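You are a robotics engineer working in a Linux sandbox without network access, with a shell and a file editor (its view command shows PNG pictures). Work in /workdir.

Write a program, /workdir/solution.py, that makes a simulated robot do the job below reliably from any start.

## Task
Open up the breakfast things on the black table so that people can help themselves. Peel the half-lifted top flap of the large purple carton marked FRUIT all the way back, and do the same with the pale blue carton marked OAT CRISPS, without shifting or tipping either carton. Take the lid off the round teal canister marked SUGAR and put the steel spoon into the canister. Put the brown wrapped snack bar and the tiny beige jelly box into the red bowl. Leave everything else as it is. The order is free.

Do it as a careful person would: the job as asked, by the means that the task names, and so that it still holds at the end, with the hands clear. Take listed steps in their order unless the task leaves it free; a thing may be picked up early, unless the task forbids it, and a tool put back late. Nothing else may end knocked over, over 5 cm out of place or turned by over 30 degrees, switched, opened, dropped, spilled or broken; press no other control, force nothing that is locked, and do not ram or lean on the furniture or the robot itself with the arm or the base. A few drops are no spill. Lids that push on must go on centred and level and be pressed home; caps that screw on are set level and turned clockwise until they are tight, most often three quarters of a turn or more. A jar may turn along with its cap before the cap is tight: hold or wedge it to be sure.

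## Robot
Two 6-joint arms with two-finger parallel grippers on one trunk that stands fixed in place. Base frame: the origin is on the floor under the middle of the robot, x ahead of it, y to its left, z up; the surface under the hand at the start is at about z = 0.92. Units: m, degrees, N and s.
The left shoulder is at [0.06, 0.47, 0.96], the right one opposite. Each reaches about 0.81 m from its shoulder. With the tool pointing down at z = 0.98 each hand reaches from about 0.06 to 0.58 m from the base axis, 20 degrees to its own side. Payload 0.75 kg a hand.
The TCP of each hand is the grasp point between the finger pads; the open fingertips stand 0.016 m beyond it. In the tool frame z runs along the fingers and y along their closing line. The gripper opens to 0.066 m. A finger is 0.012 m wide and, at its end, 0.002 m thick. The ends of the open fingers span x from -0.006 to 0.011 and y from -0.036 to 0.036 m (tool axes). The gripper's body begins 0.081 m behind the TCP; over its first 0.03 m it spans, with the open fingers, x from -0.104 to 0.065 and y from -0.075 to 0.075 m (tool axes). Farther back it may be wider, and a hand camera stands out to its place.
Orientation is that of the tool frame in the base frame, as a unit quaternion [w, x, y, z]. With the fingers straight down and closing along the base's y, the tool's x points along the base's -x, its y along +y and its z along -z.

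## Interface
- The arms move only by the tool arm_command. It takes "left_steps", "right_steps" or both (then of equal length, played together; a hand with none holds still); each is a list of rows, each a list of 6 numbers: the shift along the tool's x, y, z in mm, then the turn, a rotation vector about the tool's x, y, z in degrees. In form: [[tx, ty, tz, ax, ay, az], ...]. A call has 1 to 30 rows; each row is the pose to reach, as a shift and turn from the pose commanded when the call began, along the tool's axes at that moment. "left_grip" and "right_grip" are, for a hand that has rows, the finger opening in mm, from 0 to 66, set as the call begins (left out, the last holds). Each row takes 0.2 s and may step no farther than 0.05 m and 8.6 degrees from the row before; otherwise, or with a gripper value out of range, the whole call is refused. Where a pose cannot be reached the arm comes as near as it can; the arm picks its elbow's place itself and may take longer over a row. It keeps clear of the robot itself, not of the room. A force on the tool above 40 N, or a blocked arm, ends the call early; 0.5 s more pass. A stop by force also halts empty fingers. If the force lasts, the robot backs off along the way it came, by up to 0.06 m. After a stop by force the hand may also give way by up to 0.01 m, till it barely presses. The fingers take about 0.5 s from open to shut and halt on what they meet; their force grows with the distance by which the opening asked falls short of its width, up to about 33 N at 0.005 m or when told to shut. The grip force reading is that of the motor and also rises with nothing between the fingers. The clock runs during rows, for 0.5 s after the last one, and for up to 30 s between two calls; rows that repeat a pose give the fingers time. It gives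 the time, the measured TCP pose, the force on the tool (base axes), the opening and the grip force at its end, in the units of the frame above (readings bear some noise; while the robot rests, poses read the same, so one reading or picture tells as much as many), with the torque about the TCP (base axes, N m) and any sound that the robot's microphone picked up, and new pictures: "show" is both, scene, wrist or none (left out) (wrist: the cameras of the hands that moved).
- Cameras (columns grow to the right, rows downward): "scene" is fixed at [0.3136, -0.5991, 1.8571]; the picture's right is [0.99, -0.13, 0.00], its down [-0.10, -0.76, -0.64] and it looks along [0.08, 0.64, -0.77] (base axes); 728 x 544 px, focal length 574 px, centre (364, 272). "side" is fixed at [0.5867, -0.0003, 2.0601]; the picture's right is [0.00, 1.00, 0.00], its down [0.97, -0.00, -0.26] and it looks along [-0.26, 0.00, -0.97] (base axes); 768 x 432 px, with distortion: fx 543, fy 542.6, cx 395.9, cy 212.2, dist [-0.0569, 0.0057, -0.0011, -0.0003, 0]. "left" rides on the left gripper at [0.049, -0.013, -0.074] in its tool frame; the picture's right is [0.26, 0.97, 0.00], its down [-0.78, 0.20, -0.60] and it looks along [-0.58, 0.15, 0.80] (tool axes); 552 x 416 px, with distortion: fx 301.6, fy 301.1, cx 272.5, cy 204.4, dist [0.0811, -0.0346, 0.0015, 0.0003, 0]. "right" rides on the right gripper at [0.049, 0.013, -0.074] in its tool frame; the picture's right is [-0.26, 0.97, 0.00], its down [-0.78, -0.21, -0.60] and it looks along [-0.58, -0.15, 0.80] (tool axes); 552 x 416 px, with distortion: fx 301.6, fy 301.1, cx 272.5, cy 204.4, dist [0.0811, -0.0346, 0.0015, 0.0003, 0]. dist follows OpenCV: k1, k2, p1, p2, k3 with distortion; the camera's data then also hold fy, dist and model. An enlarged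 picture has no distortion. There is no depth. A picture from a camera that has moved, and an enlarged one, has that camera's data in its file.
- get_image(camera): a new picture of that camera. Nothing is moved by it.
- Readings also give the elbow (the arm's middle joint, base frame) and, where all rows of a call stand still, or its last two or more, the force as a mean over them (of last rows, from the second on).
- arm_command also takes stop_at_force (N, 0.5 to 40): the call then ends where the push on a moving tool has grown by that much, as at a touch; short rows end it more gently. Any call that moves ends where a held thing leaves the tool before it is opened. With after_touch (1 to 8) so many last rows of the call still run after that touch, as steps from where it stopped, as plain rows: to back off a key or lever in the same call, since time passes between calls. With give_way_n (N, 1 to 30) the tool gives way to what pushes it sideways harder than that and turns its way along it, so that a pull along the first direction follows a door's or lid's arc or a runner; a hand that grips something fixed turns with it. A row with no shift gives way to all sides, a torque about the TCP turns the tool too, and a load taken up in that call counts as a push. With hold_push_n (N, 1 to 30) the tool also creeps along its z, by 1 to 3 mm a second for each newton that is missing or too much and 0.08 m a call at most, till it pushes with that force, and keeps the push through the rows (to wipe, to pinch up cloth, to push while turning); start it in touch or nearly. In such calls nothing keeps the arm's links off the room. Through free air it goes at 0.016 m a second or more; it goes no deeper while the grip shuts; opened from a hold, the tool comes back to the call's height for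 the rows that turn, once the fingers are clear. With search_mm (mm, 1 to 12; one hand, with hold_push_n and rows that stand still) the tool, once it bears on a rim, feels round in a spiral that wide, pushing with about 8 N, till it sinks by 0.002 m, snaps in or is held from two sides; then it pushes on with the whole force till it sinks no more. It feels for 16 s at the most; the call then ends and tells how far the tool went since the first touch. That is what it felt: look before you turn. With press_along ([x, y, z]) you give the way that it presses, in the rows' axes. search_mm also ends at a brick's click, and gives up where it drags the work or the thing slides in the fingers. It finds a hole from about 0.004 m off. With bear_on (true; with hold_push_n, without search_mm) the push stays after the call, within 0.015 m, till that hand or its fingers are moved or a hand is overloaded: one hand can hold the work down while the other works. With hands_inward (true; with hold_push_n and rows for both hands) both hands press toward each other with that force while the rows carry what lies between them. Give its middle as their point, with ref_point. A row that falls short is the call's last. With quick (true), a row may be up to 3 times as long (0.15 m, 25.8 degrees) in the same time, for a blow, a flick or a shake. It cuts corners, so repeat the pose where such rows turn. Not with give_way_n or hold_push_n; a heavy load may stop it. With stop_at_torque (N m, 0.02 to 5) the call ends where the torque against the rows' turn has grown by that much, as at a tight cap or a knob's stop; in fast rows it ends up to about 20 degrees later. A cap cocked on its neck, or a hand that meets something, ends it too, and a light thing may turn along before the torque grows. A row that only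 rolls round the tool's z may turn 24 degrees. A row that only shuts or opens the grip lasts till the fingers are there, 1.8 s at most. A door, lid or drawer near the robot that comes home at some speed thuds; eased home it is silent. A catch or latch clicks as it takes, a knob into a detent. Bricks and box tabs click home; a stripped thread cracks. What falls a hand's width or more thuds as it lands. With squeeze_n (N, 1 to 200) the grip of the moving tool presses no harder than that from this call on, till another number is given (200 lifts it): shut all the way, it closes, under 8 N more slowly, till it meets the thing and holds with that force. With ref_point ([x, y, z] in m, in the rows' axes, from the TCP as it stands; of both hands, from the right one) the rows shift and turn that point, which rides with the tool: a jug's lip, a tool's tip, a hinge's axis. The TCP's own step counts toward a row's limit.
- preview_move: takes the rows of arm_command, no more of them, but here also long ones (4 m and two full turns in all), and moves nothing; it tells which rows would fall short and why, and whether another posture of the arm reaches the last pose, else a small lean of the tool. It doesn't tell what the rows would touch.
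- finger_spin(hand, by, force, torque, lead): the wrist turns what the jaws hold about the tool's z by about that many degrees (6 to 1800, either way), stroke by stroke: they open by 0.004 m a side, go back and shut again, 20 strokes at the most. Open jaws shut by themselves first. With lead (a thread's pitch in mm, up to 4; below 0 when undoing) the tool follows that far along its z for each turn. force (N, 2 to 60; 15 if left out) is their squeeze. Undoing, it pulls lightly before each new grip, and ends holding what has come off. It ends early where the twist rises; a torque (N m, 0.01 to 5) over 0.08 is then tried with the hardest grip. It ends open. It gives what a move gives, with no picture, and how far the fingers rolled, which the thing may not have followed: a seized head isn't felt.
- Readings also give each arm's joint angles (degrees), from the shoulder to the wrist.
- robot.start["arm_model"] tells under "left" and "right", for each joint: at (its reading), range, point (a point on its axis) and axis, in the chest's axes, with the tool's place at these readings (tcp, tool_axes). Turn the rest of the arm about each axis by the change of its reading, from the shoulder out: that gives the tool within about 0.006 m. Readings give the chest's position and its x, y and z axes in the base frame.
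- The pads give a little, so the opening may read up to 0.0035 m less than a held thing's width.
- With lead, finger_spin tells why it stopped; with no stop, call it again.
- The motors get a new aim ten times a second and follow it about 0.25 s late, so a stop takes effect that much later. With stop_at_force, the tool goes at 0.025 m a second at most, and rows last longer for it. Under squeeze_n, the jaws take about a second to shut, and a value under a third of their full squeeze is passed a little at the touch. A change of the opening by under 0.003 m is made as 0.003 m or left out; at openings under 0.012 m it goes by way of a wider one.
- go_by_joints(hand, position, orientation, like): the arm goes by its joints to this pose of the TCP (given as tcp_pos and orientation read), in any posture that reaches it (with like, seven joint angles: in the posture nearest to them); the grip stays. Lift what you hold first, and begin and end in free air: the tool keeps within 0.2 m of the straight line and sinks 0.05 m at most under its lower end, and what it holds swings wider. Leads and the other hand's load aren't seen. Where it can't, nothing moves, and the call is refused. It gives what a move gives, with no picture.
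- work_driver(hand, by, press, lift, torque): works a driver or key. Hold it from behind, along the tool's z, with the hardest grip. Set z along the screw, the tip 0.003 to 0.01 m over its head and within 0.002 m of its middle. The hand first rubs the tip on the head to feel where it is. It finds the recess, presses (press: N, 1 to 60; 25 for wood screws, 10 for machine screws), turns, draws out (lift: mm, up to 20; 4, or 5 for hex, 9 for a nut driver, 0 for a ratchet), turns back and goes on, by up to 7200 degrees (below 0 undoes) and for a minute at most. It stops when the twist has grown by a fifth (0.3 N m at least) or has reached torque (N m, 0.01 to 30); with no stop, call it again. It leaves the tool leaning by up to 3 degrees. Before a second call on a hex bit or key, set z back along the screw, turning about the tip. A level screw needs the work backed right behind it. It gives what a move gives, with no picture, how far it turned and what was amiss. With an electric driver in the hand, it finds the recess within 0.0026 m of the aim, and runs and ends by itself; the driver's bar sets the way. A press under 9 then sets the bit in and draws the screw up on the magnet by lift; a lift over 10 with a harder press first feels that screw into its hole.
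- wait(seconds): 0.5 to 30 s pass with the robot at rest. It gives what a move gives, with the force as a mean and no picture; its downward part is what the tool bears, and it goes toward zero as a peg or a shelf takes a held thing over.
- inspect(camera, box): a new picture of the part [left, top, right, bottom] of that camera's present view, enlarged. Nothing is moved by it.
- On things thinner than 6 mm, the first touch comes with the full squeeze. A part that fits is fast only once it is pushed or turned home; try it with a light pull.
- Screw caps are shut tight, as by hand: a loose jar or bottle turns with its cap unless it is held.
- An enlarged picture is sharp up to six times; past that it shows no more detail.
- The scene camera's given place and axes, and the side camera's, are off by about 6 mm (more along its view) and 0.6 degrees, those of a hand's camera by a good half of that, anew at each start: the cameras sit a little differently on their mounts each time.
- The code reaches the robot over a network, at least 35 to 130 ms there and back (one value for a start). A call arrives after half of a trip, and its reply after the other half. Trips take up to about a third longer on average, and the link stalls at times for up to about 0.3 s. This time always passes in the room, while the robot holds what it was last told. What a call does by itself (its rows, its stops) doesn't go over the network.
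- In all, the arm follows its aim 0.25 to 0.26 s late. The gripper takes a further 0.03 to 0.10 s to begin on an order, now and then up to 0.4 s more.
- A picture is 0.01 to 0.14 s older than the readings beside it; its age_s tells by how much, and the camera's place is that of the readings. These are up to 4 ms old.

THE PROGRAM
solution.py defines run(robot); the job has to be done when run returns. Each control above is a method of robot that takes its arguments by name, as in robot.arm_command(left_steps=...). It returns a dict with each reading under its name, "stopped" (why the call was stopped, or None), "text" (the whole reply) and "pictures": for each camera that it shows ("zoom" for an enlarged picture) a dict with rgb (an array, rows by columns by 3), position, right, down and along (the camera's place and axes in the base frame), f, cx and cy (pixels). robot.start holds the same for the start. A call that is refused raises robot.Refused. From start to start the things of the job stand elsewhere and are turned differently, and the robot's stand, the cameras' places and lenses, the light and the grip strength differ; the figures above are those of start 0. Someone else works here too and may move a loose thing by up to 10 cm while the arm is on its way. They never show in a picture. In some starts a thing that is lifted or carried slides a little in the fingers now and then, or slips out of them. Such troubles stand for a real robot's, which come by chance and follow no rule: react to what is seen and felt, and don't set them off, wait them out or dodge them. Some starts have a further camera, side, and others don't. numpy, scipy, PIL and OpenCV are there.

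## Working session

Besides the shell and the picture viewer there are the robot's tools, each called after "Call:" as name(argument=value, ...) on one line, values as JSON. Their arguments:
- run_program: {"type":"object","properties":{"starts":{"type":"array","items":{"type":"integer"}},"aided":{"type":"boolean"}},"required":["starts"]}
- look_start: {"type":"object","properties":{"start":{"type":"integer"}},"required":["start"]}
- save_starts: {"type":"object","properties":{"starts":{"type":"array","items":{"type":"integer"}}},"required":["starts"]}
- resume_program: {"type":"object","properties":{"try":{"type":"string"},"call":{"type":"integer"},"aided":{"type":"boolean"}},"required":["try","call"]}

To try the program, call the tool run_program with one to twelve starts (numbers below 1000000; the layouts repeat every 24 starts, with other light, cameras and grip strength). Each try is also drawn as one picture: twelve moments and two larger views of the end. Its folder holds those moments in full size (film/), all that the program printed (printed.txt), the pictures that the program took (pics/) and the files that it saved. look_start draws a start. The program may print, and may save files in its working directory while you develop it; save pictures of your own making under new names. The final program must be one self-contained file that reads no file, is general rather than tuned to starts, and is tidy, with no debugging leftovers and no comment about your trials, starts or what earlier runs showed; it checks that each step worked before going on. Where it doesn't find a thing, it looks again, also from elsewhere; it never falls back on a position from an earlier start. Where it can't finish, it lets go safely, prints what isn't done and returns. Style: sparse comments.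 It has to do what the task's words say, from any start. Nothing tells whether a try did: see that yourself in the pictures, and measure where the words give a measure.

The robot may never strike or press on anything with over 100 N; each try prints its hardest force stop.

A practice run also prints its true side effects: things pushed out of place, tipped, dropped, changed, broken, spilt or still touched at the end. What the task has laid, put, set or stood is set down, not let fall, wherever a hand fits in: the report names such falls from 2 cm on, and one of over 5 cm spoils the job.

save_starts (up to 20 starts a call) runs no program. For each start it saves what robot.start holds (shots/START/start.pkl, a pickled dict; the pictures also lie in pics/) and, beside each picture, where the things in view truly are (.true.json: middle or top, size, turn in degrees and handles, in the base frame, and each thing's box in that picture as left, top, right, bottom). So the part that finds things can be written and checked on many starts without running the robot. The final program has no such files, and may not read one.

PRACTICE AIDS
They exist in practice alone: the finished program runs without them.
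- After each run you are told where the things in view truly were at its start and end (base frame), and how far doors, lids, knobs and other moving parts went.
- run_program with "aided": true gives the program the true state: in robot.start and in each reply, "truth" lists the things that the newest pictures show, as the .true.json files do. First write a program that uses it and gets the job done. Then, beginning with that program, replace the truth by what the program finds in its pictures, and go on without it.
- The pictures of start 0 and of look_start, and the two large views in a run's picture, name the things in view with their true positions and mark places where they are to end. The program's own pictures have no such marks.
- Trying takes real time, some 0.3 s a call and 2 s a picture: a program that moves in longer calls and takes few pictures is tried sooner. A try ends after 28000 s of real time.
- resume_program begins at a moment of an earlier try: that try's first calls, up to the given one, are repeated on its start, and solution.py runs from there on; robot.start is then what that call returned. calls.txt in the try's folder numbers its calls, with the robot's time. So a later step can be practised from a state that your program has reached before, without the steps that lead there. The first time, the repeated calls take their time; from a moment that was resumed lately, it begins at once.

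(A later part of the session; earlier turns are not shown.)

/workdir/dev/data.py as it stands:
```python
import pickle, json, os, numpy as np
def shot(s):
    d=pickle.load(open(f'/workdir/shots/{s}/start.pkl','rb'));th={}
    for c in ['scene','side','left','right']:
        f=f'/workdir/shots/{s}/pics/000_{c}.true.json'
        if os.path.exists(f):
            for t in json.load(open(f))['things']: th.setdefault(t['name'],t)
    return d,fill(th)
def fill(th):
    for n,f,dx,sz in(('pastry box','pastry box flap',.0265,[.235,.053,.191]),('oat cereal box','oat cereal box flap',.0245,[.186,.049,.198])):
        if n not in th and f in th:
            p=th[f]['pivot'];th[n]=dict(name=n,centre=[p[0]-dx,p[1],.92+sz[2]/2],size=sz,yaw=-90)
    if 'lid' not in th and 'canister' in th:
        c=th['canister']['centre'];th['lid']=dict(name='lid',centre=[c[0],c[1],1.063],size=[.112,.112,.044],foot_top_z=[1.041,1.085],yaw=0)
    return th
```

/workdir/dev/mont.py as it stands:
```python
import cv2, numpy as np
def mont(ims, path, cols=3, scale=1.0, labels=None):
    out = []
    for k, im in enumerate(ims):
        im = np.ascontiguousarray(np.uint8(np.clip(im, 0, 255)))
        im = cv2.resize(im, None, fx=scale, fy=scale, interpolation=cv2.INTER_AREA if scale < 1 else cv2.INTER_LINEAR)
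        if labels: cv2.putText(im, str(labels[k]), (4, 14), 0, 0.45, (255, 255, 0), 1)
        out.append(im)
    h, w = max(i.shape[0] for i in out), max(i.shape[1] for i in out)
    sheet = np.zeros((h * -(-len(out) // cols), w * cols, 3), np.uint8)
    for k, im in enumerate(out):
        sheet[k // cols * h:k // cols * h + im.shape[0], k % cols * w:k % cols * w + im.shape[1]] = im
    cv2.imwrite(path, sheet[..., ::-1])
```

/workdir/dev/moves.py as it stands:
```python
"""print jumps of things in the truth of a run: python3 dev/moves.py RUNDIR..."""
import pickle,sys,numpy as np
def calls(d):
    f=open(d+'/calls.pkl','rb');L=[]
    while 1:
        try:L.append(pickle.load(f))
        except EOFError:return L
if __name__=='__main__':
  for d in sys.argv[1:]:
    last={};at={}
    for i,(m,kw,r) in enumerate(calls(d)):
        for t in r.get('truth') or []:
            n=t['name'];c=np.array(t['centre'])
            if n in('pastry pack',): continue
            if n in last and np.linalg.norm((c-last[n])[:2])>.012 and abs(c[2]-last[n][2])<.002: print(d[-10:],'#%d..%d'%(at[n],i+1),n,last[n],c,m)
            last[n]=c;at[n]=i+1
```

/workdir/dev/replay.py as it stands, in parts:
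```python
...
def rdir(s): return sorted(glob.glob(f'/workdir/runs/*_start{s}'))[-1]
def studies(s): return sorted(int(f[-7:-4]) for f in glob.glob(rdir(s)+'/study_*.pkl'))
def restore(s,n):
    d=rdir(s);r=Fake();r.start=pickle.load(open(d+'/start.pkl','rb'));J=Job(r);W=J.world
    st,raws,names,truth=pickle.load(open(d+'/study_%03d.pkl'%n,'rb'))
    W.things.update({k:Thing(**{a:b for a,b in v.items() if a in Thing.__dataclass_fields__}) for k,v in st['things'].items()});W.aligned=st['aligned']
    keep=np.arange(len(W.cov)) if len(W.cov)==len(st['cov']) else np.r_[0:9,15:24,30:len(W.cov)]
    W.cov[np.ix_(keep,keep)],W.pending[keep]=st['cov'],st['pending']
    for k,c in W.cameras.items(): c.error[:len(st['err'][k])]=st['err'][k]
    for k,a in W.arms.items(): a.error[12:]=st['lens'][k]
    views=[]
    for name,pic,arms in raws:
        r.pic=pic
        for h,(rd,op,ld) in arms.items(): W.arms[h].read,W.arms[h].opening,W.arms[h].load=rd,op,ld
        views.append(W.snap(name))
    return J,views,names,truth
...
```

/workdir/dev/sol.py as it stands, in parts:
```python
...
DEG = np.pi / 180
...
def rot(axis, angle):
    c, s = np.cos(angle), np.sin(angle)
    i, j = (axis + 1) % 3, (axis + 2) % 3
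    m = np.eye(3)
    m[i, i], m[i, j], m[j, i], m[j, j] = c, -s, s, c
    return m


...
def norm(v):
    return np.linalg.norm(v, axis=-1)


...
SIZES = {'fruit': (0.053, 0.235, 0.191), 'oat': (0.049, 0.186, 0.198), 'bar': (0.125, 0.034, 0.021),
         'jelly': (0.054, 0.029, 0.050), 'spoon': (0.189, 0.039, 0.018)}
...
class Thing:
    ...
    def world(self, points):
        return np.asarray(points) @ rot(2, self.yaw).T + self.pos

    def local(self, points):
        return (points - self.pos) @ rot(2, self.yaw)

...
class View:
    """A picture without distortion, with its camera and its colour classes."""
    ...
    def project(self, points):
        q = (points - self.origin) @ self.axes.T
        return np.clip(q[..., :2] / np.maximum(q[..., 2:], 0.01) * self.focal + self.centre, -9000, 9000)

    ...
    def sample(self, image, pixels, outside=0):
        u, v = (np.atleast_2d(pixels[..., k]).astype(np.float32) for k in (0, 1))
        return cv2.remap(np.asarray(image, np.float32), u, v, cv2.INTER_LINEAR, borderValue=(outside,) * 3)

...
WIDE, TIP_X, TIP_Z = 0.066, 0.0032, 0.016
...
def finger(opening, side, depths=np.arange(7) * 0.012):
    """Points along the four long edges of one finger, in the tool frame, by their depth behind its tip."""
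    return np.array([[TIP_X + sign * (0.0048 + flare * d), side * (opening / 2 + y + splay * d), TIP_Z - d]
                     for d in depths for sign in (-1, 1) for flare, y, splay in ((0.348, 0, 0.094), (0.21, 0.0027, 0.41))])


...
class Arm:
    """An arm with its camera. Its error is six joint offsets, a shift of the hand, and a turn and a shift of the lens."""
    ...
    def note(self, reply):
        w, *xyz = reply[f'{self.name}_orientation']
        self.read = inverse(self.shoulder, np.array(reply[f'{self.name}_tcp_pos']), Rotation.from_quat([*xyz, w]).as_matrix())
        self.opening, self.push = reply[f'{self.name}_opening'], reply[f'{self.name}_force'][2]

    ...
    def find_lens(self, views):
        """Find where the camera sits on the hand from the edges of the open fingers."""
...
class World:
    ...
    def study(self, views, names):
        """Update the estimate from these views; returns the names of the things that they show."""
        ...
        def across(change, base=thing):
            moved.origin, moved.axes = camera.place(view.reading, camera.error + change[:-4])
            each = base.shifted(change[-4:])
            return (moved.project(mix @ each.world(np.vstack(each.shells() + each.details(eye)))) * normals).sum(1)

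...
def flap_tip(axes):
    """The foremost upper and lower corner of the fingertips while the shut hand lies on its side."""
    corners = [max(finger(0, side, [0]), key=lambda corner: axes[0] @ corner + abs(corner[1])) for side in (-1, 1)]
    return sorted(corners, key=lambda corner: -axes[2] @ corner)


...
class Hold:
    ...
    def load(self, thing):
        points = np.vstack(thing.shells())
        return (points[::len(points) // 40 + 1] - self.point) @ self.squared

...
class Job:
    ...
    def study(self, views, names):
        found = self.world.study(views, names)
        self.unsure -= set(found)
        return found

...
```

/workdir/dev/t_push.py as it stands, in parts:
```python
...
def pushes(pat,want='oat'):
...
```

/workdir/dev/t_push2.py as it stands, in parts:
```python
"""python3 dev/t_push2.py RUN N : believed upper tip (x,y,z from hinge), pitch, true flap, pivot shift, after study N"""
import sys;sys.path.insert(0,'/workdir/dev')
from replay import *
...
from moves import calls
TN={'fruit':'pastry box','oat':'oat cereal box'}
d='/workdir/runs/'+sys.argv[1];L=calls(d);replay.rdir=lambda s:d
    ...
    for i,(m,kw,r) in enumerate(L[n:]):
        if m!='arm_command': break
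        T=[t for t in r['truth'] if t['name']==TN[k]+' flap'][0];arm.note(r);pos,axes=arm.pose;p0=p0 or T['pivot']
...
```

```bash
cd /workdir && cat > dev/t_push3.py <<'EOF'
"""collect all shut-finger pushes -> dev/pushes.pkl"""
import sys;sys.path.insert(0,'/workdir/dev')
from replay import *
import replay
from moves import calls
TN={'fruit':'pastry box','oat':'oat cereal box'}
try: out=pickle.load(open('dev/pushes.pkl','rb'))
except OSError: out={}
for d in sorted(glob.glob('runs/0[2-9]*_start*')):
    if int(d[5:8])<23 or not glob.glob(d+'/calls.pkl') or any(k[0]==d[5:] for k in out): continue
    L=calls(d);replay.rdir=lambda s:d;seen=set()
    for n in sorted(int(f[-7:-4]) for f in glob.glob(d+'/study_*.pkl')):
        if len(L)<n+22 or not all(m=='arm_command' for m,_,_ in L[n:n+22]): continue
        names=pickle.load(open(d+'/study_%03d.pkl'%n,'rb'))[2]
        if names not in(['oat'],['fruit']) or names[0] in seen: continue
        J,views,names,truth=restore(0,n);seen.add(names[0])
        J.world.study(views,names);k=names[0];arm=views[0].camera;c=J.things[k];rows=[];p0=None
        for m,kw,r in L[n:]:
            if m!='arm_command': break
            T=[t for t in r['truth'] if t['name']==TN[k]+' flap'][0];arm.note(r);pos,axes=arm.pose;p0=p0 or T['pivot']
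            rows.append((c.local(pos)-np.multiply(c.size,[.5,0,1]),rot(2,-c.yaw)@axes,T['now'],np.subtract(T['pivot'],p0)))
        out[d[5:],k]=dict(rows=rows[:-3],side=arm.side,err=arm.error.copy(),n=n,thing=c.pos,pivot=p0)
pickle.dump(out,open('dev/pushes.pkl','wb'));print(len(out))
EOF
OMP_NUM_THREADS=1 python3 dev/t_push3.py
```

```text
Traceback (most recent call last):
  File "/workdir/dev/t_push3.py", line 14, in <module>
    names=pickle.load(open(d+'/study_%03d.pkl'%n,'rb'))[2]
                      ~~~~^^^^^^^^^^^^^^^^^^^^^^^^^^^^
FileNotFoundError: [Errno 2] No such file or directory: 'runs/036_start121/study_298.pkl'
```

```bash
cd /workdir && sed -i "s/int(f\[-7:-4\])/int(f.split('_')[-1][:-4])/" dev/t_push3.py dev/replay.py && OMP_NUM_THREADS=1 python3 dev/t_push3.py && cat > dev/t_push4.py <<'EOF'
import sys;sys.path.insert(0,'/workdir/dev')
from wv import *
from scipy.optimize import least_squares
P=pickle.load(open('dev/pushes.pkl','rb'))
for (run,k),D in P.items():
    w,_,H=np.multiply(SIZES[k],1000);ride=[];late=[]
    for pos,axes,th,piv in D['rows']:
        up,low=flap_tip(axes);sd=np.sign(up[1]);F=finger(0,sd,(0,.03));j=[1,3][np.argmin(norm(F[[1,3]]-up))]
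        C=(pos+axes@up)[[0,2]]*1000+[.5,0];far=(pos+axes@F[j+4])[[0,2]]*1000+[.5,0];Lo=(pos+axes@low)[[0,2]]*1000+[.5,0]
        sh=np.array([piv[0]*1000*1.2,0]);C,far,Lo=C-sh,far-sh,Lo-sh
        t=th*DEG;e=np.array([-w*np.cos(t)-13.5*np.cos(t-105*DEG),w*np.sin(t)+13.5*np.sin(t-105*DEG)])
        u=(far-C)/norm(far-C);n=np.array([u[1],-u[0]])
        if 43<th<100: ride.append(((C-e)@n,(e-C)@u,th))
        if 118<th<165: late.append((max(p@[np.sin(t),np.cos(t)] for p in(C,Lo)),th))
    ride=np.array(ride);late=np.array(late).reshape(-1,2);axes=D['rows'][0][1];piv=np.array([r[3][0] for r in D['rows']])*1000
    f=lambda A,a,b:'%4.1f'%np.mean(A[(A[:,-1]>a)&(A[:,-1]<=b),0]) if ((A[:,-1]>a)&(A[:,-1]<=b)).any() else '  - '
    print('%-13s%-5s az%3.0f ride'%(run.replace('start',''),k,np.arctan2(axes[1,2],axes[0,2])/DEG),f(ride,43,62),f(ride,62,80),f(ride,80,100),'along min %.1f'%ride[:,1].min(),'late',f(late,118,140),f(late,140,165),'fw%3.0f bw%2.0f'%(piv.max(),-piv.min()),'lens',np.round(D['err'][12:]*1000,1))
EOF
OMP_NUM_THREADS=1 python3 dev/t_push4.py
```

```text
34
023_49       oat   az 29 ride  1.9  1.6  1.4 along min 5.6 late  0.3  1.0 fw  1 bw-0 lens [ 0.8 -1.8 -5.3]
023_49       fruit az  0 ride  2.3  1.8  1.4 along min 5.9 late -0.4  0.2 fw  0 bw 1 lens [-1.3 -3.1  3.5]
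023_50       oat   az 29 ride  2.1  1.7  1.5 along min 4.9 late  0.2  1.0 fw  1 bw-0 lens [-2.9  2.2  1.1]
023_50       fruit az  0 ride  2.4  1.8  1.9 along min 3.3 late  1.1  1.7 fw  0 bw-0 lens [-4.6 -3.4  4. ]
023_52       oat   az 29 ride  0.8  0.5  0.1 along min 5.1 late -1.3  0.4 fw  1 bw-0 lens [ 4.5 -1.6 -4. ]
023_52       fruit az -0 ride  2.7  2.2  2.0 along min 4.3 late  0.2  0.5 fw  0 bw 1 lens [-2.2 -1.   2.8]
023_53       oat   az  0 ride  1.2  0.9  0.7 along min 4.9 late  0.5  1.4 fw  1 bw-0 lens [-0.3  1.4 -4.1]
023_53       fruit az-14 ride  1.3  1.2  1.2 along min 5.7 late  0.5  1.5 fw  0 bw-0 lens [-1.9  3.1  2.9]
023_54       oat   az 11 ride  0.4  0.1 -0.4 along min 4.9 late -1.4 -0.0 fw  1 bw-0 lens [ 3.1  2.5 -5.3]
023_54       fruit az-11 ride  2.7  2.1  1.6 along min 4.7 late  0.9  2.3 fw  0 bw-0 lens [ 2.4  0.9 -4.2]
023_55       oat   az  0 ride  2.1  1.8  1.5 along min 5.2 late -0.7 -0.4 fw  2 bw-0 lens [-1.5  4.   2.9]
023_55       fruit az-13 ride  1.3  1.1  0.9 along min 4.4 late -0.2  1.4 fw  0 bw-0 lens [ 2.   0.6 -2.8]
023_57       oat   az 13 ride  1.8  1.6  1.5 along min 5.5 late  0.8  1.4 fw  1 bw-0 lens [-0.5 -3.  -2.3]
023_57       fruit az -0 ride  1.6  1.3  1.1 along min 4.2 late  1.4  1.5 fw  0 bw-0 lens [0.8 2.7 1.1]
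023_62       oat   az 11 ride  1.3  0.9  0.5 along min 4.9 late -1.3 -0.6 fw  1 bw-0 lens [-2.2 -0.4  3.6]
023_62       fruit az-12 ride  1.9  1.7  1.6 along min 4.7 late -1.1 -0.6 fw  0 bw 1 lens [-3.4  3.6  1.7]
024_72       oat   az 14 ride  1.6  1.5  0.9 along min 4.4 late -1.5 -0.6 fw  1 bw-0 lens [ 2.4  6.  -5.2]
024_72       fruit az -0 ride  2.4  2.0  1.7 along min 4.4 late  0.1  0.5 fw  0 bw-0 lens [-2.6 -1.  -2.4]
024_75       oat   az 14 ride  2.5  2.4  2.0 along min 5.3 late  0.2  0.6 fw  1 bw-0 lens [ 5.6  1.1 -2.9]
024_75       fruit az -0 ride  1.4  1.0  1.2 along min 6.1 late  1.0  1.7 fw  0 bw-0 lens [-4.1 -1.3  1.3]
024_80       oat   az  0 ride  2.5  2.0  1.6 along min 4.1 late -0.1  0.2 fw  1 bw-0 lens [ 1.9 -3.6 -7.3]
024_80       fruit az-14 ride  2.4  2.1  2.0 along min 6.4 late  0.5  1.0 fw  0 bw-0 lens [-0.4 -2.1 -2.8]
024_82       oat   az  1 ride  1.2  0.8  0.5 along min 4.0 late  0.4  0.9 fw  1 bw-0 lens [-1.4  2.1 -1.8]
024_82       fruit az-12 ride  1.4  1.1  1.0 along min 5.9 late -1.5 -0.7 fw  0 bw 1 lens [ 0.8  1.9 -2.4]
029_108      oat   az 12 ride  1.4  0.9  0.4 along min 5.5 late -2.0 -0.9 fw  1 bw-0 lens [ 1.  -0.4 -4.1]
029_108      fruit az-12 ride  1.7  1.5  1.0 along min 6.1 late -1.9 -1.2 fw  0 bw 1 lens [ 1.   2.3 -1.8]
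029_110      oat   az 11 ride  1.6  1.4  1.1 along min 4.8 late -1.5 -1.0 fw  1 bw-0 lens [-4.8  1.2 -0. ]
029_110      fruit az-12 ride  2.1  2.0  1.7 along min 5.1 late  0.0  0.4 fw  0 bw-0 lens [-3.3 -0.1 -0.6]
036_116      oat   az  0 ride  1.7  1.2  0.7 along min 5.1 late -1.3 -0.5 fw  1 bw-0 lens [ 5.  -5.9 -8.9]
036_116      fruit az -0 ride  2.6  2.3  2.1 along min 6.0 late -0.3  0.1 fw  0 bw-0 lens [ 2.3 -0.6  2.4]
036_120      oat   az 15 ride  2.9  2.7  2.1 along min 4.9 late -0.8 -0.5 fw  1 bw-0 lens [-0. -0. -2.]
036_120      fruit az -0 ride  2.4  1.9  1.7 along min 5.0 late -0.6  0.1 fw  0 bw 1 lens [-1.1  2.2 -2.9]
036_121      oat   az 29 ride  8.0  7.8   -  along min -2.2 late   -    -  fw 64 bw-0 lens [-2.9  0.2 -3.2]
036_121      fruit az -0 ride  2.3  2.2  2.0 along min 4.7 late -0.4 -0.1 fw  0 bw 1 lens [-0.7  1.7 -1.7]
```

```bash
cd /workdir && cat > dev/t_lens.py <<'EOF'
import sys;sys.path.insert(0,'/workdir/dev')
from replay import *
import replay
ims=[];lab=[]
for a in sys.argv[1:]:
    d,n,h=a.split(':');replay.rdir=lambda s:'runs/'+d
    J,views,names,truth=restore(0,int(n));arm=J.arms[h];vs=[v for v in views if v.camera is arm]
    for im in [np.mean([v.tone for v in vs],0)**2]+[v.rgb for v in vs[:1]]:
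        im=cv2.resize(np.uint8(255*(im/255)**.5),None,fx=2,fy=2)
        for side in(-1,1):
            c=finger(WIDE,side,(0,.032,.045))
            for a_,b in((8,0),(0,2),(3,7)):
                for p in arm.window.project(np.linspace(c[a_],c[b],8)-arm.error[12:]): cv2.circle(im,tuple(np.int32(p*2+.5)),2,(255,0,0),-1)
        ims.append(im[100:750]);lab.append(a+str(arm.error[12:]*1000))
mont(ims,'view/m.png',2,.7,lab)
EOF
OMP_NUM_THREADS=1 python3 dev/t_lens.py 036_start121:15:right 036_start120:$(ls runs/036_start120 | grep study | head -1 | cut -c7-9):right
```

```text
(no output)
```

View /workdir/view/m.png

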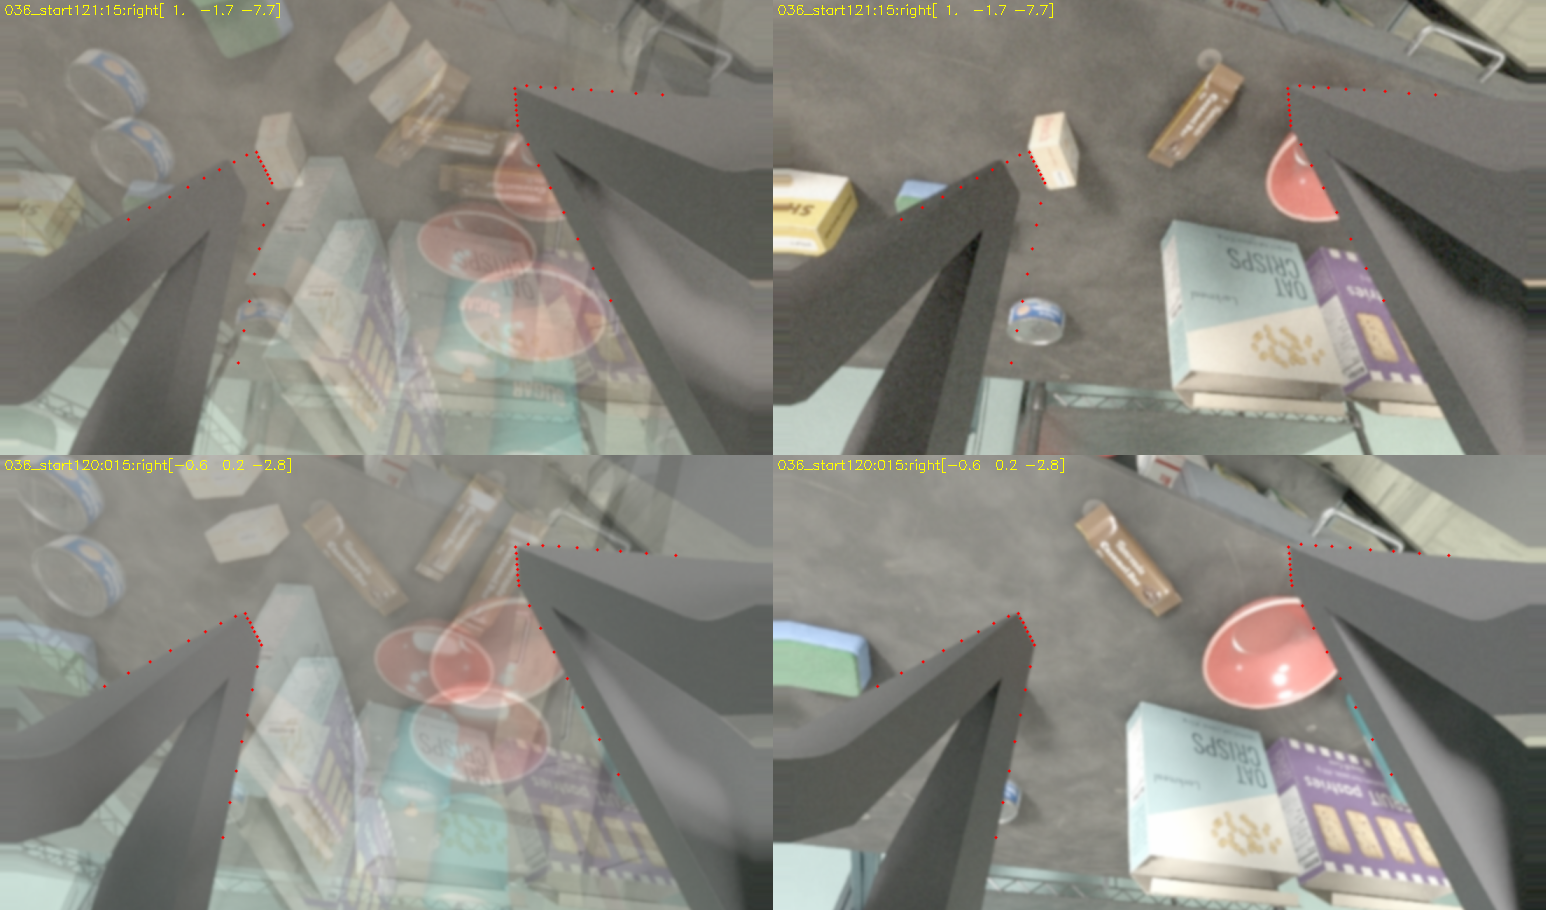

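```bash
cd /workdir; cat runs/035_start121/pics/004_left.json; echo; cat runs/035_start121/pics/000_left.json; echo; ls runs | cut -d_ -f1 | uniq -c | tr '\n' ' '; df -h /workdir | tail -1; cat dev/dry.py; sed -n 60,110p src/d_find.py
```

```text
{"position": [0.1507, 0.3022, 1.2842], "right": [0.3488, 0.9364, -0.0385], "down": [0.653, -0.2133, 0.7267], "along": [0.6723, -0.2787, -0.6859], "f": 301.6, "cx": 272.5, "cy": 204.4, "fy": 301.1, "dist": [0.0811, -0.0346, 0.0015, 0.0003, 0], "model": "radial", "age_s": 0.038}
{"position": [0.2521, 0.4569, 1.2324], "right": [-0.2597, 0.9657, 0.0049], "down": [0.7798, 0.2067, 0.5909], "along": [0.5697, 0.1573, -0.8067], "f": 301.6, "cx": 272.5, "cy": 204.4, "fy": 301.1, "dist": [0.0811, -0.0346, 0.0015, 0.0003, 0], "model": "radial", "age_s": 0.021}
      1 003       1 004       3 005       1 006       6 007      12 008       2 009       2 010       1 011       1 012       1 013       2 014       1 015       6 016       4 017       1 018       1 019       5 020       6 021       8 022       8 023       4 024       4 025       1 026       1 027      12 028       2 029       2 030       4 031       6 032       4 033       6 034      12 035       3 036 /dev/vda        252G   14G   68G  18% /
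"""kinematic stand-in: python3 dev/dry.py LAYOUT... runs solution.py with perception stubbed by the truth"""
import sys,os,runpy,tempfile,time,types;sys.path.insert(0,'/workdir/dev')
import numpy as np
from data import shot
from scipy.spatial.transform import Rotation
class Dry:
    class Refused(Exception): pass
    def __init__(s,st,G):
        s.start=st;s.G=G;s.r={k:v for k,v in st.items()};s.n=0;s.pinching=0;s.rows=0;s.pics=0;s.width=lambda h,g:g if g else .02
    def get_image(s,camera): s.pics+=1;return dict(pictures={camera:s.start['pictures'][camera]})
    def arm_command(s,**kw):
        s.n+=1;r=dict(s.r,stopped=None,text='')
        for h in('left','right'):
            if h+'_steps' not in kw: continue
            rows=np.array(kw[h+'_steps']);assert 1<=len(rows)<=30,len(rows);s.rows+=len(rows)
            P=np.vstack([[0,0,0],rows[:,:3]]);Q=Rotation.from_rotvec(np.vstack([[0,0,0],rows[:,3:]]),degrees=True)
            assert np.linalg.norm(np.diff(P,axis=0),axis=1).max()<=50 and np.degrees((Q[:-1].inv()*Q[1:]).magnitude()).max()<=8.6,'row too long'
            w,*v=r[h+'_orientation'];R=Rotation.from_quat([*v,w]);r[h+'_tcp_pos']=r[h+'_tcp_pos']+R.apply(P[-1])/1000
            q=(R*Q[-1]).as_quat();r[h+'_orientation']=[q[3],*q[:3]]
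            if h+'_grip' in kw: r[h+'_opening']=s.width(h,kw[h+'_grip']/1000);r[h+'_grasp_force']=5*(kw[h+'_grip']<26 or (kw[h+'_grip']<52 and s.pinching))
        s.r=r;return r
def load(s,path='/workdir/solution.py'):
    m=types.ModuleType('sol_');sys.modules['sol_']=m;exec(compile(open(path).read(),path,'exec'),m.__dict__);G=m.__dict__
    import wv
    st,th=shot(s);T={n:G['Thing'](**vars(t)) for n,t in wv.true_things(th).items()}
    for m_ in os.environ.get('MOVE','').split():
        n_,x_,y_,a_=m_.split(',');T[n_].pos[:2]=float(x_),float(y_);T[n_].yaw=float(a_)*np.pi/180
    def study(W,views,names,*a,**k):
        for n in names:
            if n not in W.things and n in T: W.put(T[n])
        return [n for n in names if n in W.things]
    G['World'].study=study;G['World'].shows_handle=lambda *a:True;G['Arm'].find_lens=lambda *a:None
    def clutter(W,views,radius):
        P=G['table_grid'](.01,.15);b=th['camera power brick']['centre']
        return P,1.*((P[...,0]<b[0]-.335+radius)|(P[...,1]>b[1]+.085-radius)|((P[...,0]>b[0]-.07-radius)&(P[...,1]>b[1]-.03-radius)))
    G['World'].clutter=clutter
    R=Dry(st,G);G['Arm'].lag=lambda a,way:np.zeros(6)
    return G,R,T
def one(s):
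    import io,contextlib,traceback
    G,R,T=load(s);t0=time.time();f=io.StringIO()
    with contextlib.redirect_stdout(f):
        try: G['run'](R)
        except Exception: print(traceback.format_exc()[-700:])
    return 'L%d calls %d rows %d pics %d t%.0f %s'%(s,R.n,R.rows,R.pics,time.time()-t0,f.getvalue().strip())
if __name__=='__main__':
    os.chdir(tempfile.mkdtemp())
    from multiprocessing import Pool
    for o in Pool(2).imap(one,[int(a) for a in sys.argv[1:]] or range(24)): print(o,flush=True)
        return (new - old)[:, 0] @ weight / max(weight.sum(), 1e-9)

    def blob_seeds(self, view, weight):
        mask = cv2.morphologyEx(np.uint8(weight > 0.9), cv2.MORPH_OPEN, np.ones((2, 2)))
        _, _, stats, middles = cv2.connectedComponentsWithStats(cv2.morphologyEx(mask, cv2.MORPH_CLOSE, np.ones((5, 5))))
        height = (TABLE + self.thing.outline()[:, 2].max()) / 2
        found = []
        for k in 1 + np.argsort(-stats[1:, cv2.CC_STAT_AREA])[:30]:
            pos = view.on_plane(middles[k], height)
            if stats[k, cv2.CC_STAT_AREA] * view.pixel_size(pos) ** 2 > 2.5e-4 and self.allowed(pos, 0.05):
                found.append(pos)
        return [(pos, yaw * DEG) for pos in found[:5] for yaw in ((0, 60, 120) if self.turns else (0,))]

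    def spoon_seeds(self, cell=0.002):
        """Matched filter on the table plane: contrast along the spoon and none beside it."""
        plane = table_grid(cell, 0.1) + UP * 0.008
        flat = sum(view.sample(weights[self.colour], view.project(plane)) * (view.depth(plane) > 0.02)
                   for view, weights in zip(self.views, self.weights))
        found = []
        for yaw in np.arange(0, 360, 6) * DEG:
            kernel = np.zeros((121, 121), np.float32)
            for points, _, weight in replace(self.thing, pos=np.zeros(3), yaw=yaw).patches():
                hull = cv2.convexHull(np.int32((points[:, 1::-1] / cell + 60) * 16))
                kernel += weight * cv2.fillConvexPoly(np.zeros(kernel.shape, np.uint8), hull, 1, shift=4)
            gap = ndimage.distance_transform_edt(kernel == 0)
            beside = (gap > 2) & (gap < 7)
            response = cv2.filter2D(flat, -1, kernel / kernel.sum() - beside / np.float32(beside.sum()))
            response[~self.allowed(plane)] = -9
            k = np.unravel_index(response.argmax(), response.shape)
            found.append((response[k], plane[k], yaw))
        return [seed[1:] for seed in sorted(found, key=lambda seed: -seed[0])[:8]]

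    def nearby(self):
        return self.judge(self.refine(self.thing.pos, self.thing.yaw)[0])

    def anywhere(self):
        if self.thing.name == 'spoon':
            seeds = self.spoon_seeds()
        else:
            seeds = [seed for view, weights in zip(self.views, self.weights) for seed in self.blob_seeds(view, weights[self.colour])]
        seeds = sorted(seeds, key=lambda seed: -self.score([*seed[0][:2], seed[1]]))[:24]
        distinct = []
        for x, _ in sorted((self.refine(*seed, 2) for seed in seeds), key=lambda fit: -fit[1]):
            if self.allowed(x) and all(norm(x[:2] - other[:2]) > 0.03 for other in distinct):
                distinct.append(x)
        fits = [self.judge(self.refine(x, x[-1])[0]) for x in distinct[:4]]
        return max(fits, key=merit, default=replace(self.thing, quality=0, seen=0))


def merit(fit):
    return fit.quality * min(1, fit.seen / 0.7) ** 0.5
```

```bash
cd /workdir && cat > dev/lensdata.py <<'EOF'
import sys,json,glob;sys.path.insert(0,'/workdir/dev')
from wv import *
def pic(p):
    d=json.load(open(p[:-4]+'.json'));d['rgb']=cv2.imread(p)[...,::-1];return d
def cases():
    seen={}
    for d in sorted(glob.glob('/workdir/runs/0*_start*')):
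        if int(d.split('/')[-1][:3])<14: continue
        if all(len(glob.glob(d+f'/pics/*_{h}.png'))>=5 for h in('left','right')): seen[int(d.split('start')[1])]=d
    return [(d,h) for s,d in sorted(seen.items()) for h in('left','right')]
def load(d,h,n=4):
    P=sorted(glob.glob(d+f'/pics/*_{h}.png'),key=lambda p:int(p.split('/')[-1].split('_')[0]))
    s=int(d.split('start')[1]);st=dict(shot(s%24)[0]);st['pictures']={**st['pictures'],h:{**st['pictures'][h]}}
    p0=pic(P[0])
    for k in('f','fy','cx','cy','dist'): st['pictures'][h][k]=p0[k]
    class R: start=st
    return Arm(R,h,{}),[View(pic(p)) for p in P[:n]]
if __name__=='__main__':
    C=cases();print(len(C))
    for d,h in C[::16]:
        a,v=load(d,h);print(d,h,a.lens,a.window.focal,a.window.centre)
EOF
OMP_NUM_THREADS=1 python3 dev/lensdata.py
```

```text
124
/workdir/runs/016_start0 left [ 0.05 -0.01 -0.07] [301.6 301.1] [272.5 204.4]
/workdir/runs/020_start8 left [ 0.05 -0.01 -0.07] [301.6 301.1] [272.5 204.4]
/workdir/runs/022_start18 left [ 0.05 -0.01 -0.07] [301.6 301.1] [272.5 204.4]
/workdir/runs/022_start27 left [ 0.05 -0.01 -0.07] [301.6 301.1] [272.5 204.4]
/workdir/runs/023_start57 left [ 0.05 -0.01 -0.07] [301.6 301.1] [272.5 204.4]
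/workdir/runs/028_start102 left [ 0.05 -0.01 -0.07] [301.6 301.1] [272.5 204.4]
/workdir/runs/032_start110 left [ 0.05 -0.01 -0.07] [301.6 301.1] [272.5 204.4]
/workdir/runs/035_start118 left [ 0.05 -0.01 -0.07] [301.6 301.1] [272.5 204.4]
```

```bash
cd /workdir && cat > dev/t_lens2.py <<'EOF'
from lensdata import *
from multiprocessing import Pool
def geometry(view):
    lines=[]
    for side in(-1,1):
        c=finger(WIDE,side,(0,.032,.045));lines+=[np.linspace(c[a],c[b],14)[1:-1] for a,b in((8,0),(0,2),(3,7))]
    along=np.repeat([np.subtract(*view.project(l[[0,-1]])) for l in lines],12,axis=0)
    along/=norm(along)[:,None]
    return lines,along,along[:,::-1]*[1,-1]
def new(arm,views,prior=0.0,cap=1.0,keep=6):
    view=arm.window;lines,along,across=geometry(view);lines=np.array(lines)
    maps={}
    def score(shifts,blur):
        if blur not in maps:
            G=[np.array([cv2.Sobel(cv2.GaussianBlur(v.tone,(0,0),blur),-1,*k)/8*blur for k in((1,0),(0,1))]) for v in views]
            maps[blur]=[sum(np.tanh(norm(np.tensordot(n,g,1))/cap)-np.tanh(norm(np.tensordot(t,g,1))/cap) for g in G)/len(G) for n,t in zip(across[::12],along[::12])]
        return np.array([view.sample(m,view.project(l-shifts[:,None])).mean(1) for m,l in zip(maps[blur],lines)])
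    shifts=.0012*np.array(list(product(range(-10,11),repeat=3)));S=score(shifts,2.0);s=S.mean(0)-prior*(shifts**2).sum(1)/.003**2
    best=shifts[s.argmax()];px=view.project(lines[:,0]-shifts[:,None]);far=norm(px-px[s.argmax()]).max(1)>9
    margin=(s.max(),s[far].max(),S[:,s.argmax()].min())
    shifts=best+.0002*np.array(list(product(range(-8,9),repeat=3)))
    return shifts[score(shifts,0.8).mean(0).argmax()],margin
def one(c):
    arm,views=load(*c,n=30);arm.find_lens(views[1:4]);old=arm.error[12:].copy()
    ref=new(arm,views,cap=.05)[0]
    return c,ref,old,[new(arm,v,cap=cap) for v,cap in((views[1:4],.05),(views[:4],.02),(views[:4],.05),(views[:4],.12))]
if __name__=='__main__':
    R=Pool(2).map(one,cases());pickle.dump(R,open('/tmp/lens.pkl','wb'))
    ref=np.array([r[1] for r in R])*1000;old=np.array([r[2] for r in R])*1000
    print('ref sd',ref.std(0),'mean',ref.mean(0),'max',abs(ref).max(0))
    e=old-ref;ok=norm(e)<3;print('old: mean',e[ok].mean(0),'sd',e[ok].std(0),'bad',[(R[k][0][0][14:],R[k][0][1],e[k]) for k in np.where(norm(e)>2)[0]])
    for j in range(4):
        e=np.array([r[3][j][0] for r in R])*1000-ref;m=np.array([r[3][j][1] for r in R])
        print(j,'mean',e.mean(0),'sd',e.std(0),'max',abs(e).max(0),'ratio worst',np.sort(m[:,1]/m[:,0])[-5:],'weakest line',np.sort(m[:,2])[:4])
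EOF
cd dev && time OMP_NUM_THREADS=1 python3 t_lens2.py
```

```text
ref sd [2.55 2.18 3.55] mean [-0.65  0.24  2.32] max [ 7.2  7.6 12. ]
old: mean [ 0.27  0.01 -2.  ] sd [0.25 0.26 0.65] bad [('016_start0', 'left', array([ 0.6, -0.5, -3.3])), ('016_start0', 'right', array([ 0.6,  0.1, -2.5])), ('016_start1', 'right', array([ 1.2, -0.1, -3.7])), ('020_start2', 'right', array([ 0.5,  0.2, -2.9])), ('017_start3', 'left', array([ 0.3, -0.3, -3.2])), ('017_start3', 'right', array([ 0.4,  0.2, -2. ])), ('016_start4', 'left', array([ 0.5,  0.1, -3. ])), ('017_start5', 'right', array([ 0.7,  0.3, -3.8])), ('020_start7', 'right', array([ 0.2,  0.4, -2.7])), ('020_start8', 'left', array([ 0.5, -0.1, -3.2])), ('020_start8', 'right', array([ 3.3,  3.3, -9.6])), ('017_start10', 'left', array([ 0.2, -0.1, -2.5])), ('017_start10', 'right', array([  2.9,   2.2, -10. ])), ('021_start11', 'left', array([ 0.9, -0.1, -4.6])), ('021_start11', 'right', array([ 0.9,  0.2, -3.5])), ('021_start12', 'left', array([ 2. , -2.2, -6.7])), ('021_start13', 'left', array([ 0.3, -0.5, -4.2])), ('021_start13', 'right', array([ 0.9,  0.3, -3.7])), ('021_start15', 'left', array([ 2.6, -2.1, -8.2])), ('021_start16', 'left', array([ 0.5, -0.3, -2.8])), ('021_start16', 'right', array([ 0.9, -0. , -3.6])), ('022_start17', 'left', array([ 0.8, -0.2, -4.5])), ('022_start17', 'right', array([ 0.3,  0.1, -2.2])), ('022_start18', 'right', array([ 0.5,  0.4, -3.6])), ('022_start19', 'left', array([ 0.3, -0.4, -2.6])), ('022_start19', 'right', array([ 0.7,  0.4, -3.6])), ('020_start20', 'right', array([ 0.2,  0.3, -2.1])), ('021_start21', 'right', array([ 0.6,  0.3, -2.8])), ('020_start22', 'left', array([ 1. , -0.1, -4.5])), ('022_start23', 'left', array([ 1.8, -2.5, -5.9])), ('022_start23', 'right', array([ 0.5,  0.3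, -2.8])), ('022_start24', 'left', array([ 0.4, -0.1, -2.4])), ('022_start24', 'right', array([ 0.5,  0.3, -2.4])), ('022_start25', 'left', array([ 0.6, -0.6, -3.8])), ('022_start25', 'right', array([  4.1,  -1.8, -11.1])), ('022_start27', 'left', array([  5.7,  -0.6, -19.3])), ('022_start27', 'right', array([ 0.4,  0.1, -2.2])), ('023_start49', 'left', array([ 0.6, -0.5, -3.6])), ('023_start49', 'right', array([ 1.6, -0.6, -5.3])), ('023_start50', 'left', array([ 0.5, -0.1, -3. ])), ('023_start52', 'left', array([ 2.3, -2.1, -9.9])), ('023_start53', 'left', array([ 1.3,  0.5, -5.4])), ('023_start53', 'right', array([ 0.5,  0.3, -2.8])), ('023_start54', 'left', array([ 0. , -0.5, -2. ])), ('023_start54', 'right', array([ 0.4,  0.3, -2.6])), ('023_start55', 'right', array([ 0.5,  0.4, -2.8])), ('023_start57', 'left', array([ 0.9, -0.1, -4.8])), ('023_start57', 'right', array([ 2.6, -1.2, -7.6])), ('023_start62', 'left', array([ 0.2, -0.4, -2.5])), ('023_start62', 'right', array([ 0.4,  0.3, -2.5])), ('027_start72', 'left', array([ 0.5, -0.3, -3.3])), ('027_start72', 'right', array([ 1.6,  2.1, -5.4])), ('024_start82', 'left', array([ 0.6, -0.1, -3.6])), ('024_start82', 'right', array([ 0.7,  0.2, -3.9])), ('028_start100', 'left', array([ 0.7,  0. , -3.5])), ('028_start100', 'right', array([ 0.6,  0.2, -2. ])), ('028_start101', 'left', array([ 2.5, -2.2, -8.7])), ('028_start101', 'right', array([ 0.6,  0.4, -3.4])), ('028_start102', 'left', array([ 0.4, -0.3, -3.1])), ('028_start103', 'left', array([ 2. , -2. , -6.4])), ('028_start103', 'right', array([ 0.8,  0.1, -4.1])), ('028_start104', 'left', array([ 0. , -0.2, -2.2])), ('028_start104', 'right', array([ 0.6,  0.4, -3.1])), ('028_start105', 'left', array([ 1.4,  0.2, -6.2])), ('028_start106', 'left', array([ 2.6, -2.1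, -9.5])), ('028_start106', 'right', array([ 0.8,  0.4, -3.7])), ('028_start107', 'left', array([ 0.3, -0.3, -2.8])), ('029_start108', 'left', array([ 0.9, -0.1, -4.8])), ('029_start108', 'right', array([ 0.5,  0.2, -2.7])), ('028_start109', 'left', array([ 2.1, -2.7, -7.1])), ('028_start109', 'right', array([ 2.8,  2. , -7.9])), ('032_start110', 'right', array([ 0.7, -0.1, -3.9])), ('028_start111', 'left', array([ 0.5, -0.2, -3.2])), ('028_start111', 'right', array([ 0.6,  0.4, -2.5])), ('035_start112', 'left', array([ 1.6,  0.4, -6.2])), ('035_start112', 'right', array([ 0.4,  0.2, -2.1])), ('035_start113', 'left', array([ 0.4, -0.1, -2.4])), ('035_start113', 'right', array([ 2.1,  2.2, -9.8])), ('035_start114', 'right', array([ 0.4,  0.1, -3.4])), ('035_start115', 'right', array([ 0.8,  0.4, -3.9])), ('036_start116', 'left', array([ 1. , -0.3, -4.3])), ('036_start116', 'right', array([ 3.1,  2. , -9.9])), ('035_start117', 'left', array([ 0.7,  0.2, -4.1])), ('035_start117', 'right', array([ 0.4,  0. , -2.1])), ('035_start118', 'left', array([ 0.7,  0. , -3.4])), ('035_start118', 'right', array([ 0.7,  0.4, -3.2])), ('035_start119', 'left', array([ 0.6, -0.1, -3.2])), ('035_start119', 'right', array([ 0.3,  0.2, -2. ])), ('036_start120', 'left', array([ 1.6,  0.6, -6.5])), ('036_start120', 'right', array([ 0.6, -0.1, -3.4])), ('036_start121', 'left', array([ 0.9, -0.1, -4.8])), ('036_start121', 'right', array([  4.3,  -1.9, -11. ])), ('035_start122', 'left', array([ 0.4, -0.1, -2.3])), ('035_start122', 'right', array([ 0.4,  0.2, -2. ])), ('035_start123', 'left', array([ 0.3, -0.1, -2.7])), ('035_start123', 'right', array([ 0.4,  0.3, -2.5]))]
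0 mean [-0.21 -0.12  0.48] sd [1.   0.77 2.99] max [ 5.   2.4 15. ] ratio worst [1. 1. 1. 1. 1.] weakest line [-0.16 -0.12 -0.12 -0.06]
1 mean [-0.7  -0.12  2.77] sd [1.4  1.31 4.26] max [ 6.2  3.4 15.2] ratio worst [1. 1. 1. 1. 1.] weakest line [-0.05 -0.04 -0.02 -0.02]
2 mean [-0.01 -0.03 -0.16] sd [0.75 0.68 2.31] max [ 4.8  2.6 15. ] ratio worst [1. 1. 1. 1. 1.] weakest line [-0.06 -0.03 -0.   -0.  ]
3 mean [ 0.33 -0.02 -1.67] sd [0.8  0.71 2.37] max [ 5.   2.6 16.2] ratio worst [0.98 0.98 0.98 0.99 1.  ] weakest line [0.03 0.04 0.07 0.08]
real	5m4.185s
user	9m23.234s
sys	0m15.427s
```

```bash
cd /workdir && cat > dev/t_lens3.py <<'EOF'
from lensdata import *
from multiprocessing import Pool
import os
def prep(c):
    arm,views=load(*c,n=40);arm.find_lens(views);ref=arm.error[12:].copy()
    f='/tmp/lens/%s_%s.pkl'%(c[0].split('/')[-1],c[1])
    w=arm.window;w.rgb=w.tone=None
    pickle.dump((w,[np.float16(v.tone) for v in views[:4]],ref),open(f,'wb'));return ref
if __name__=='__main__':
    os.makedirs('/tmp/lens',exist_ok=True);R=np.array(Pool(2).map(prep,cases()))*1000;print(R.mean(0),R.std(0),abs(R).max(0))
EOF
cat > dev/t_lens4.py <<'EOF'
from wv import *
import glob
from multiprocessing import Pool
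def geometry(view):
    lines=[]
    for side in(-1,1):
        c=finger(WIDE,side,(0,.032,.045));lines+=[np.linspace(c[a],c[b],14)[1:-1] for a,b in((8,0),(0,2),(3,7))]
    along=np.repeat([np.subtract(*view.project(l[[0,-1]])) for l in lines],12,axis=0)
    across=along[:,::-1]*[1,-1]/norm(along)[:,None]*np.repeat([1,1,1,-1,-1,-1],12)[:,None]
    return np.vstack(lines),across
def fit(view,tones,mode):
    points,across=geometry(view);err=np.zeros(3)
    if 'm' in mode: tones=[np.mean(tones,0)]
    for step,blur in((.0015,2.5),(.0002,.7)):
        if 'f' in mode and step>.001: step,blur,n=.001,1.6,10
        else: n=7
        shifts=err+step*np.array(list(product(range(-n,n+1),repeat=3)));px=view.project(points-shifts[:,None]);s=0
        for tone in tones:
            soft=cv2.GaussianBlur(tone,(0,0),blur);a,b,c=(view.sample(soft,px+k*across*(blur+.5)) for k in(1,-1,-3))
            s=s+np.sqrt(norm(a-b))-('i' in mode)*np.sqrt(norm(b-c))*(step>.0005)
        s=s.mean(1)/len(tones)
        if step>.0005:
            s=s-('p' in mode)*.004*(shifts**2).sum(1)/.003**2
            far=norm(px[:,::12]-px[s.argmax(),::12]).max(1)>11;margin=(s.max()-s[far].max())/(s.max()-np.median(s))
        err=shifts[s.argmax()]
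    return err,margin
MODES=sys.argv[1:]
def one(f):
    w,T,ref=pickle.load(open(f,'rb'));T=[np.float32(t) for t in T]
    return [np.r_[(e-ref)*1000,m] for e,m in(fit(w,T[-int(k[0]):],k) for k in MODES)]
if __name__=='__main__':
    F=sorted(glob.glob('/tmp/lens/*'));R=np.array(Pool(2).map(one,F))
    for j,k in enumerate(MODES):
        e=R[:,j,:3];bad=norm(e)>2.5
        print(k,'mean',e[~bad].mean(0),'sd',e[~bad].std(0),'margins',np.percentile(R[:,j,3],[0,2,10,50]),'bad',bad.sum(),[(F[i][10:-4],*e[i].round(1).tolist()) for i in np.where(bad)[0][:3]])
EOF
cd dev && export OMP_NUM_THREADS=1 && time python3 t_lens3.py && time python3 t_lens4.py 3m 4m 3 4 3mi 3i 4i 4ip
```

```text
[ 0.1   0.18 -1.13] [2.65 2.31 3.36] [6.8 5.6 9. ]
3m mean [-0.04  0.   -0.03] sd [0.1  0.07 0.22] margins [0.   0.02 0.09 0.19] bad 5 [('016_start1_right', 0.7, -0.2, -2.6), ('020_start8_right', 2.8, 3.1, -6.5), ('022_start25_right', 4.0, -2.3, -9.5)]
4m mean [-0.05 -0.01 -0.04] sd [0.11 0.08 0.29] margins [0.   0.02 0.08 0.18] bad 1 [('035_start117_right', 2.6, 2.5, -4.6)]
3 mean [-0.03  0.   -0.14] sd [0.11 0.09 0.3 ] margins [0.01 0.04 0.1  0.2 ] bad 0 []
4 mean [-0.03  0.01 -0.12] sd [0.1  0.07 0.23] margins [0.02 0.04 0.1  0.2 ] bad 0 []
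3mi mean [-0.19 -0.05  0.59] sd [0.21 0.16 0.7 ] margins [0.01 0.03 0.11 0.21] bad 6 [('020_start8_right', -0.9, -1.0, 2.7), ('021_start13_right', -0.9, -1.0, 2.7), ('022_start19_left', -1.1, -0.4, 2.9)]
3i mean [-0.18 -0.03  0.51] sd [0.18 0.13 0.67] margins [0.02 0.03 0.11 0.22] bad 7 [('020_start8_right', -0.9, -1.0, 2.7), ('022_start19_left', -1.1, -0.4, 2.9), ('028_start100_left', -0.9, -0.4, 2.7)]
4i mean [-0.2  -0.03  0.57] sd [0.18 0.14 0.7 ] margins [0.   0.03 0.13 0.23] bad 5 [('020_start8_right', -0.9, -1.0, 2.7), ('021_start13_right', -0.9, -1.0, 2.5), ('022_start19_left', -1.1, -0.4, 2.9)]
4ip mean [-0.19 -0.03  0.56] sd [0.18 0.14 0.69] margins [0.   0.03 0.12 0.23] bad 5 [('020_start8_right', -0.9, -1.0, 2.7), ('021_start13_right', -0.9, -1.0, 2.5), ('022_start19_left', -1.1, -0.4, 2.9)]
real	0m20.438s
user	0m33.862s
sys	0m5.429s

real	0m50.750s
user	1m32.797s
sys	0m5.398s
```

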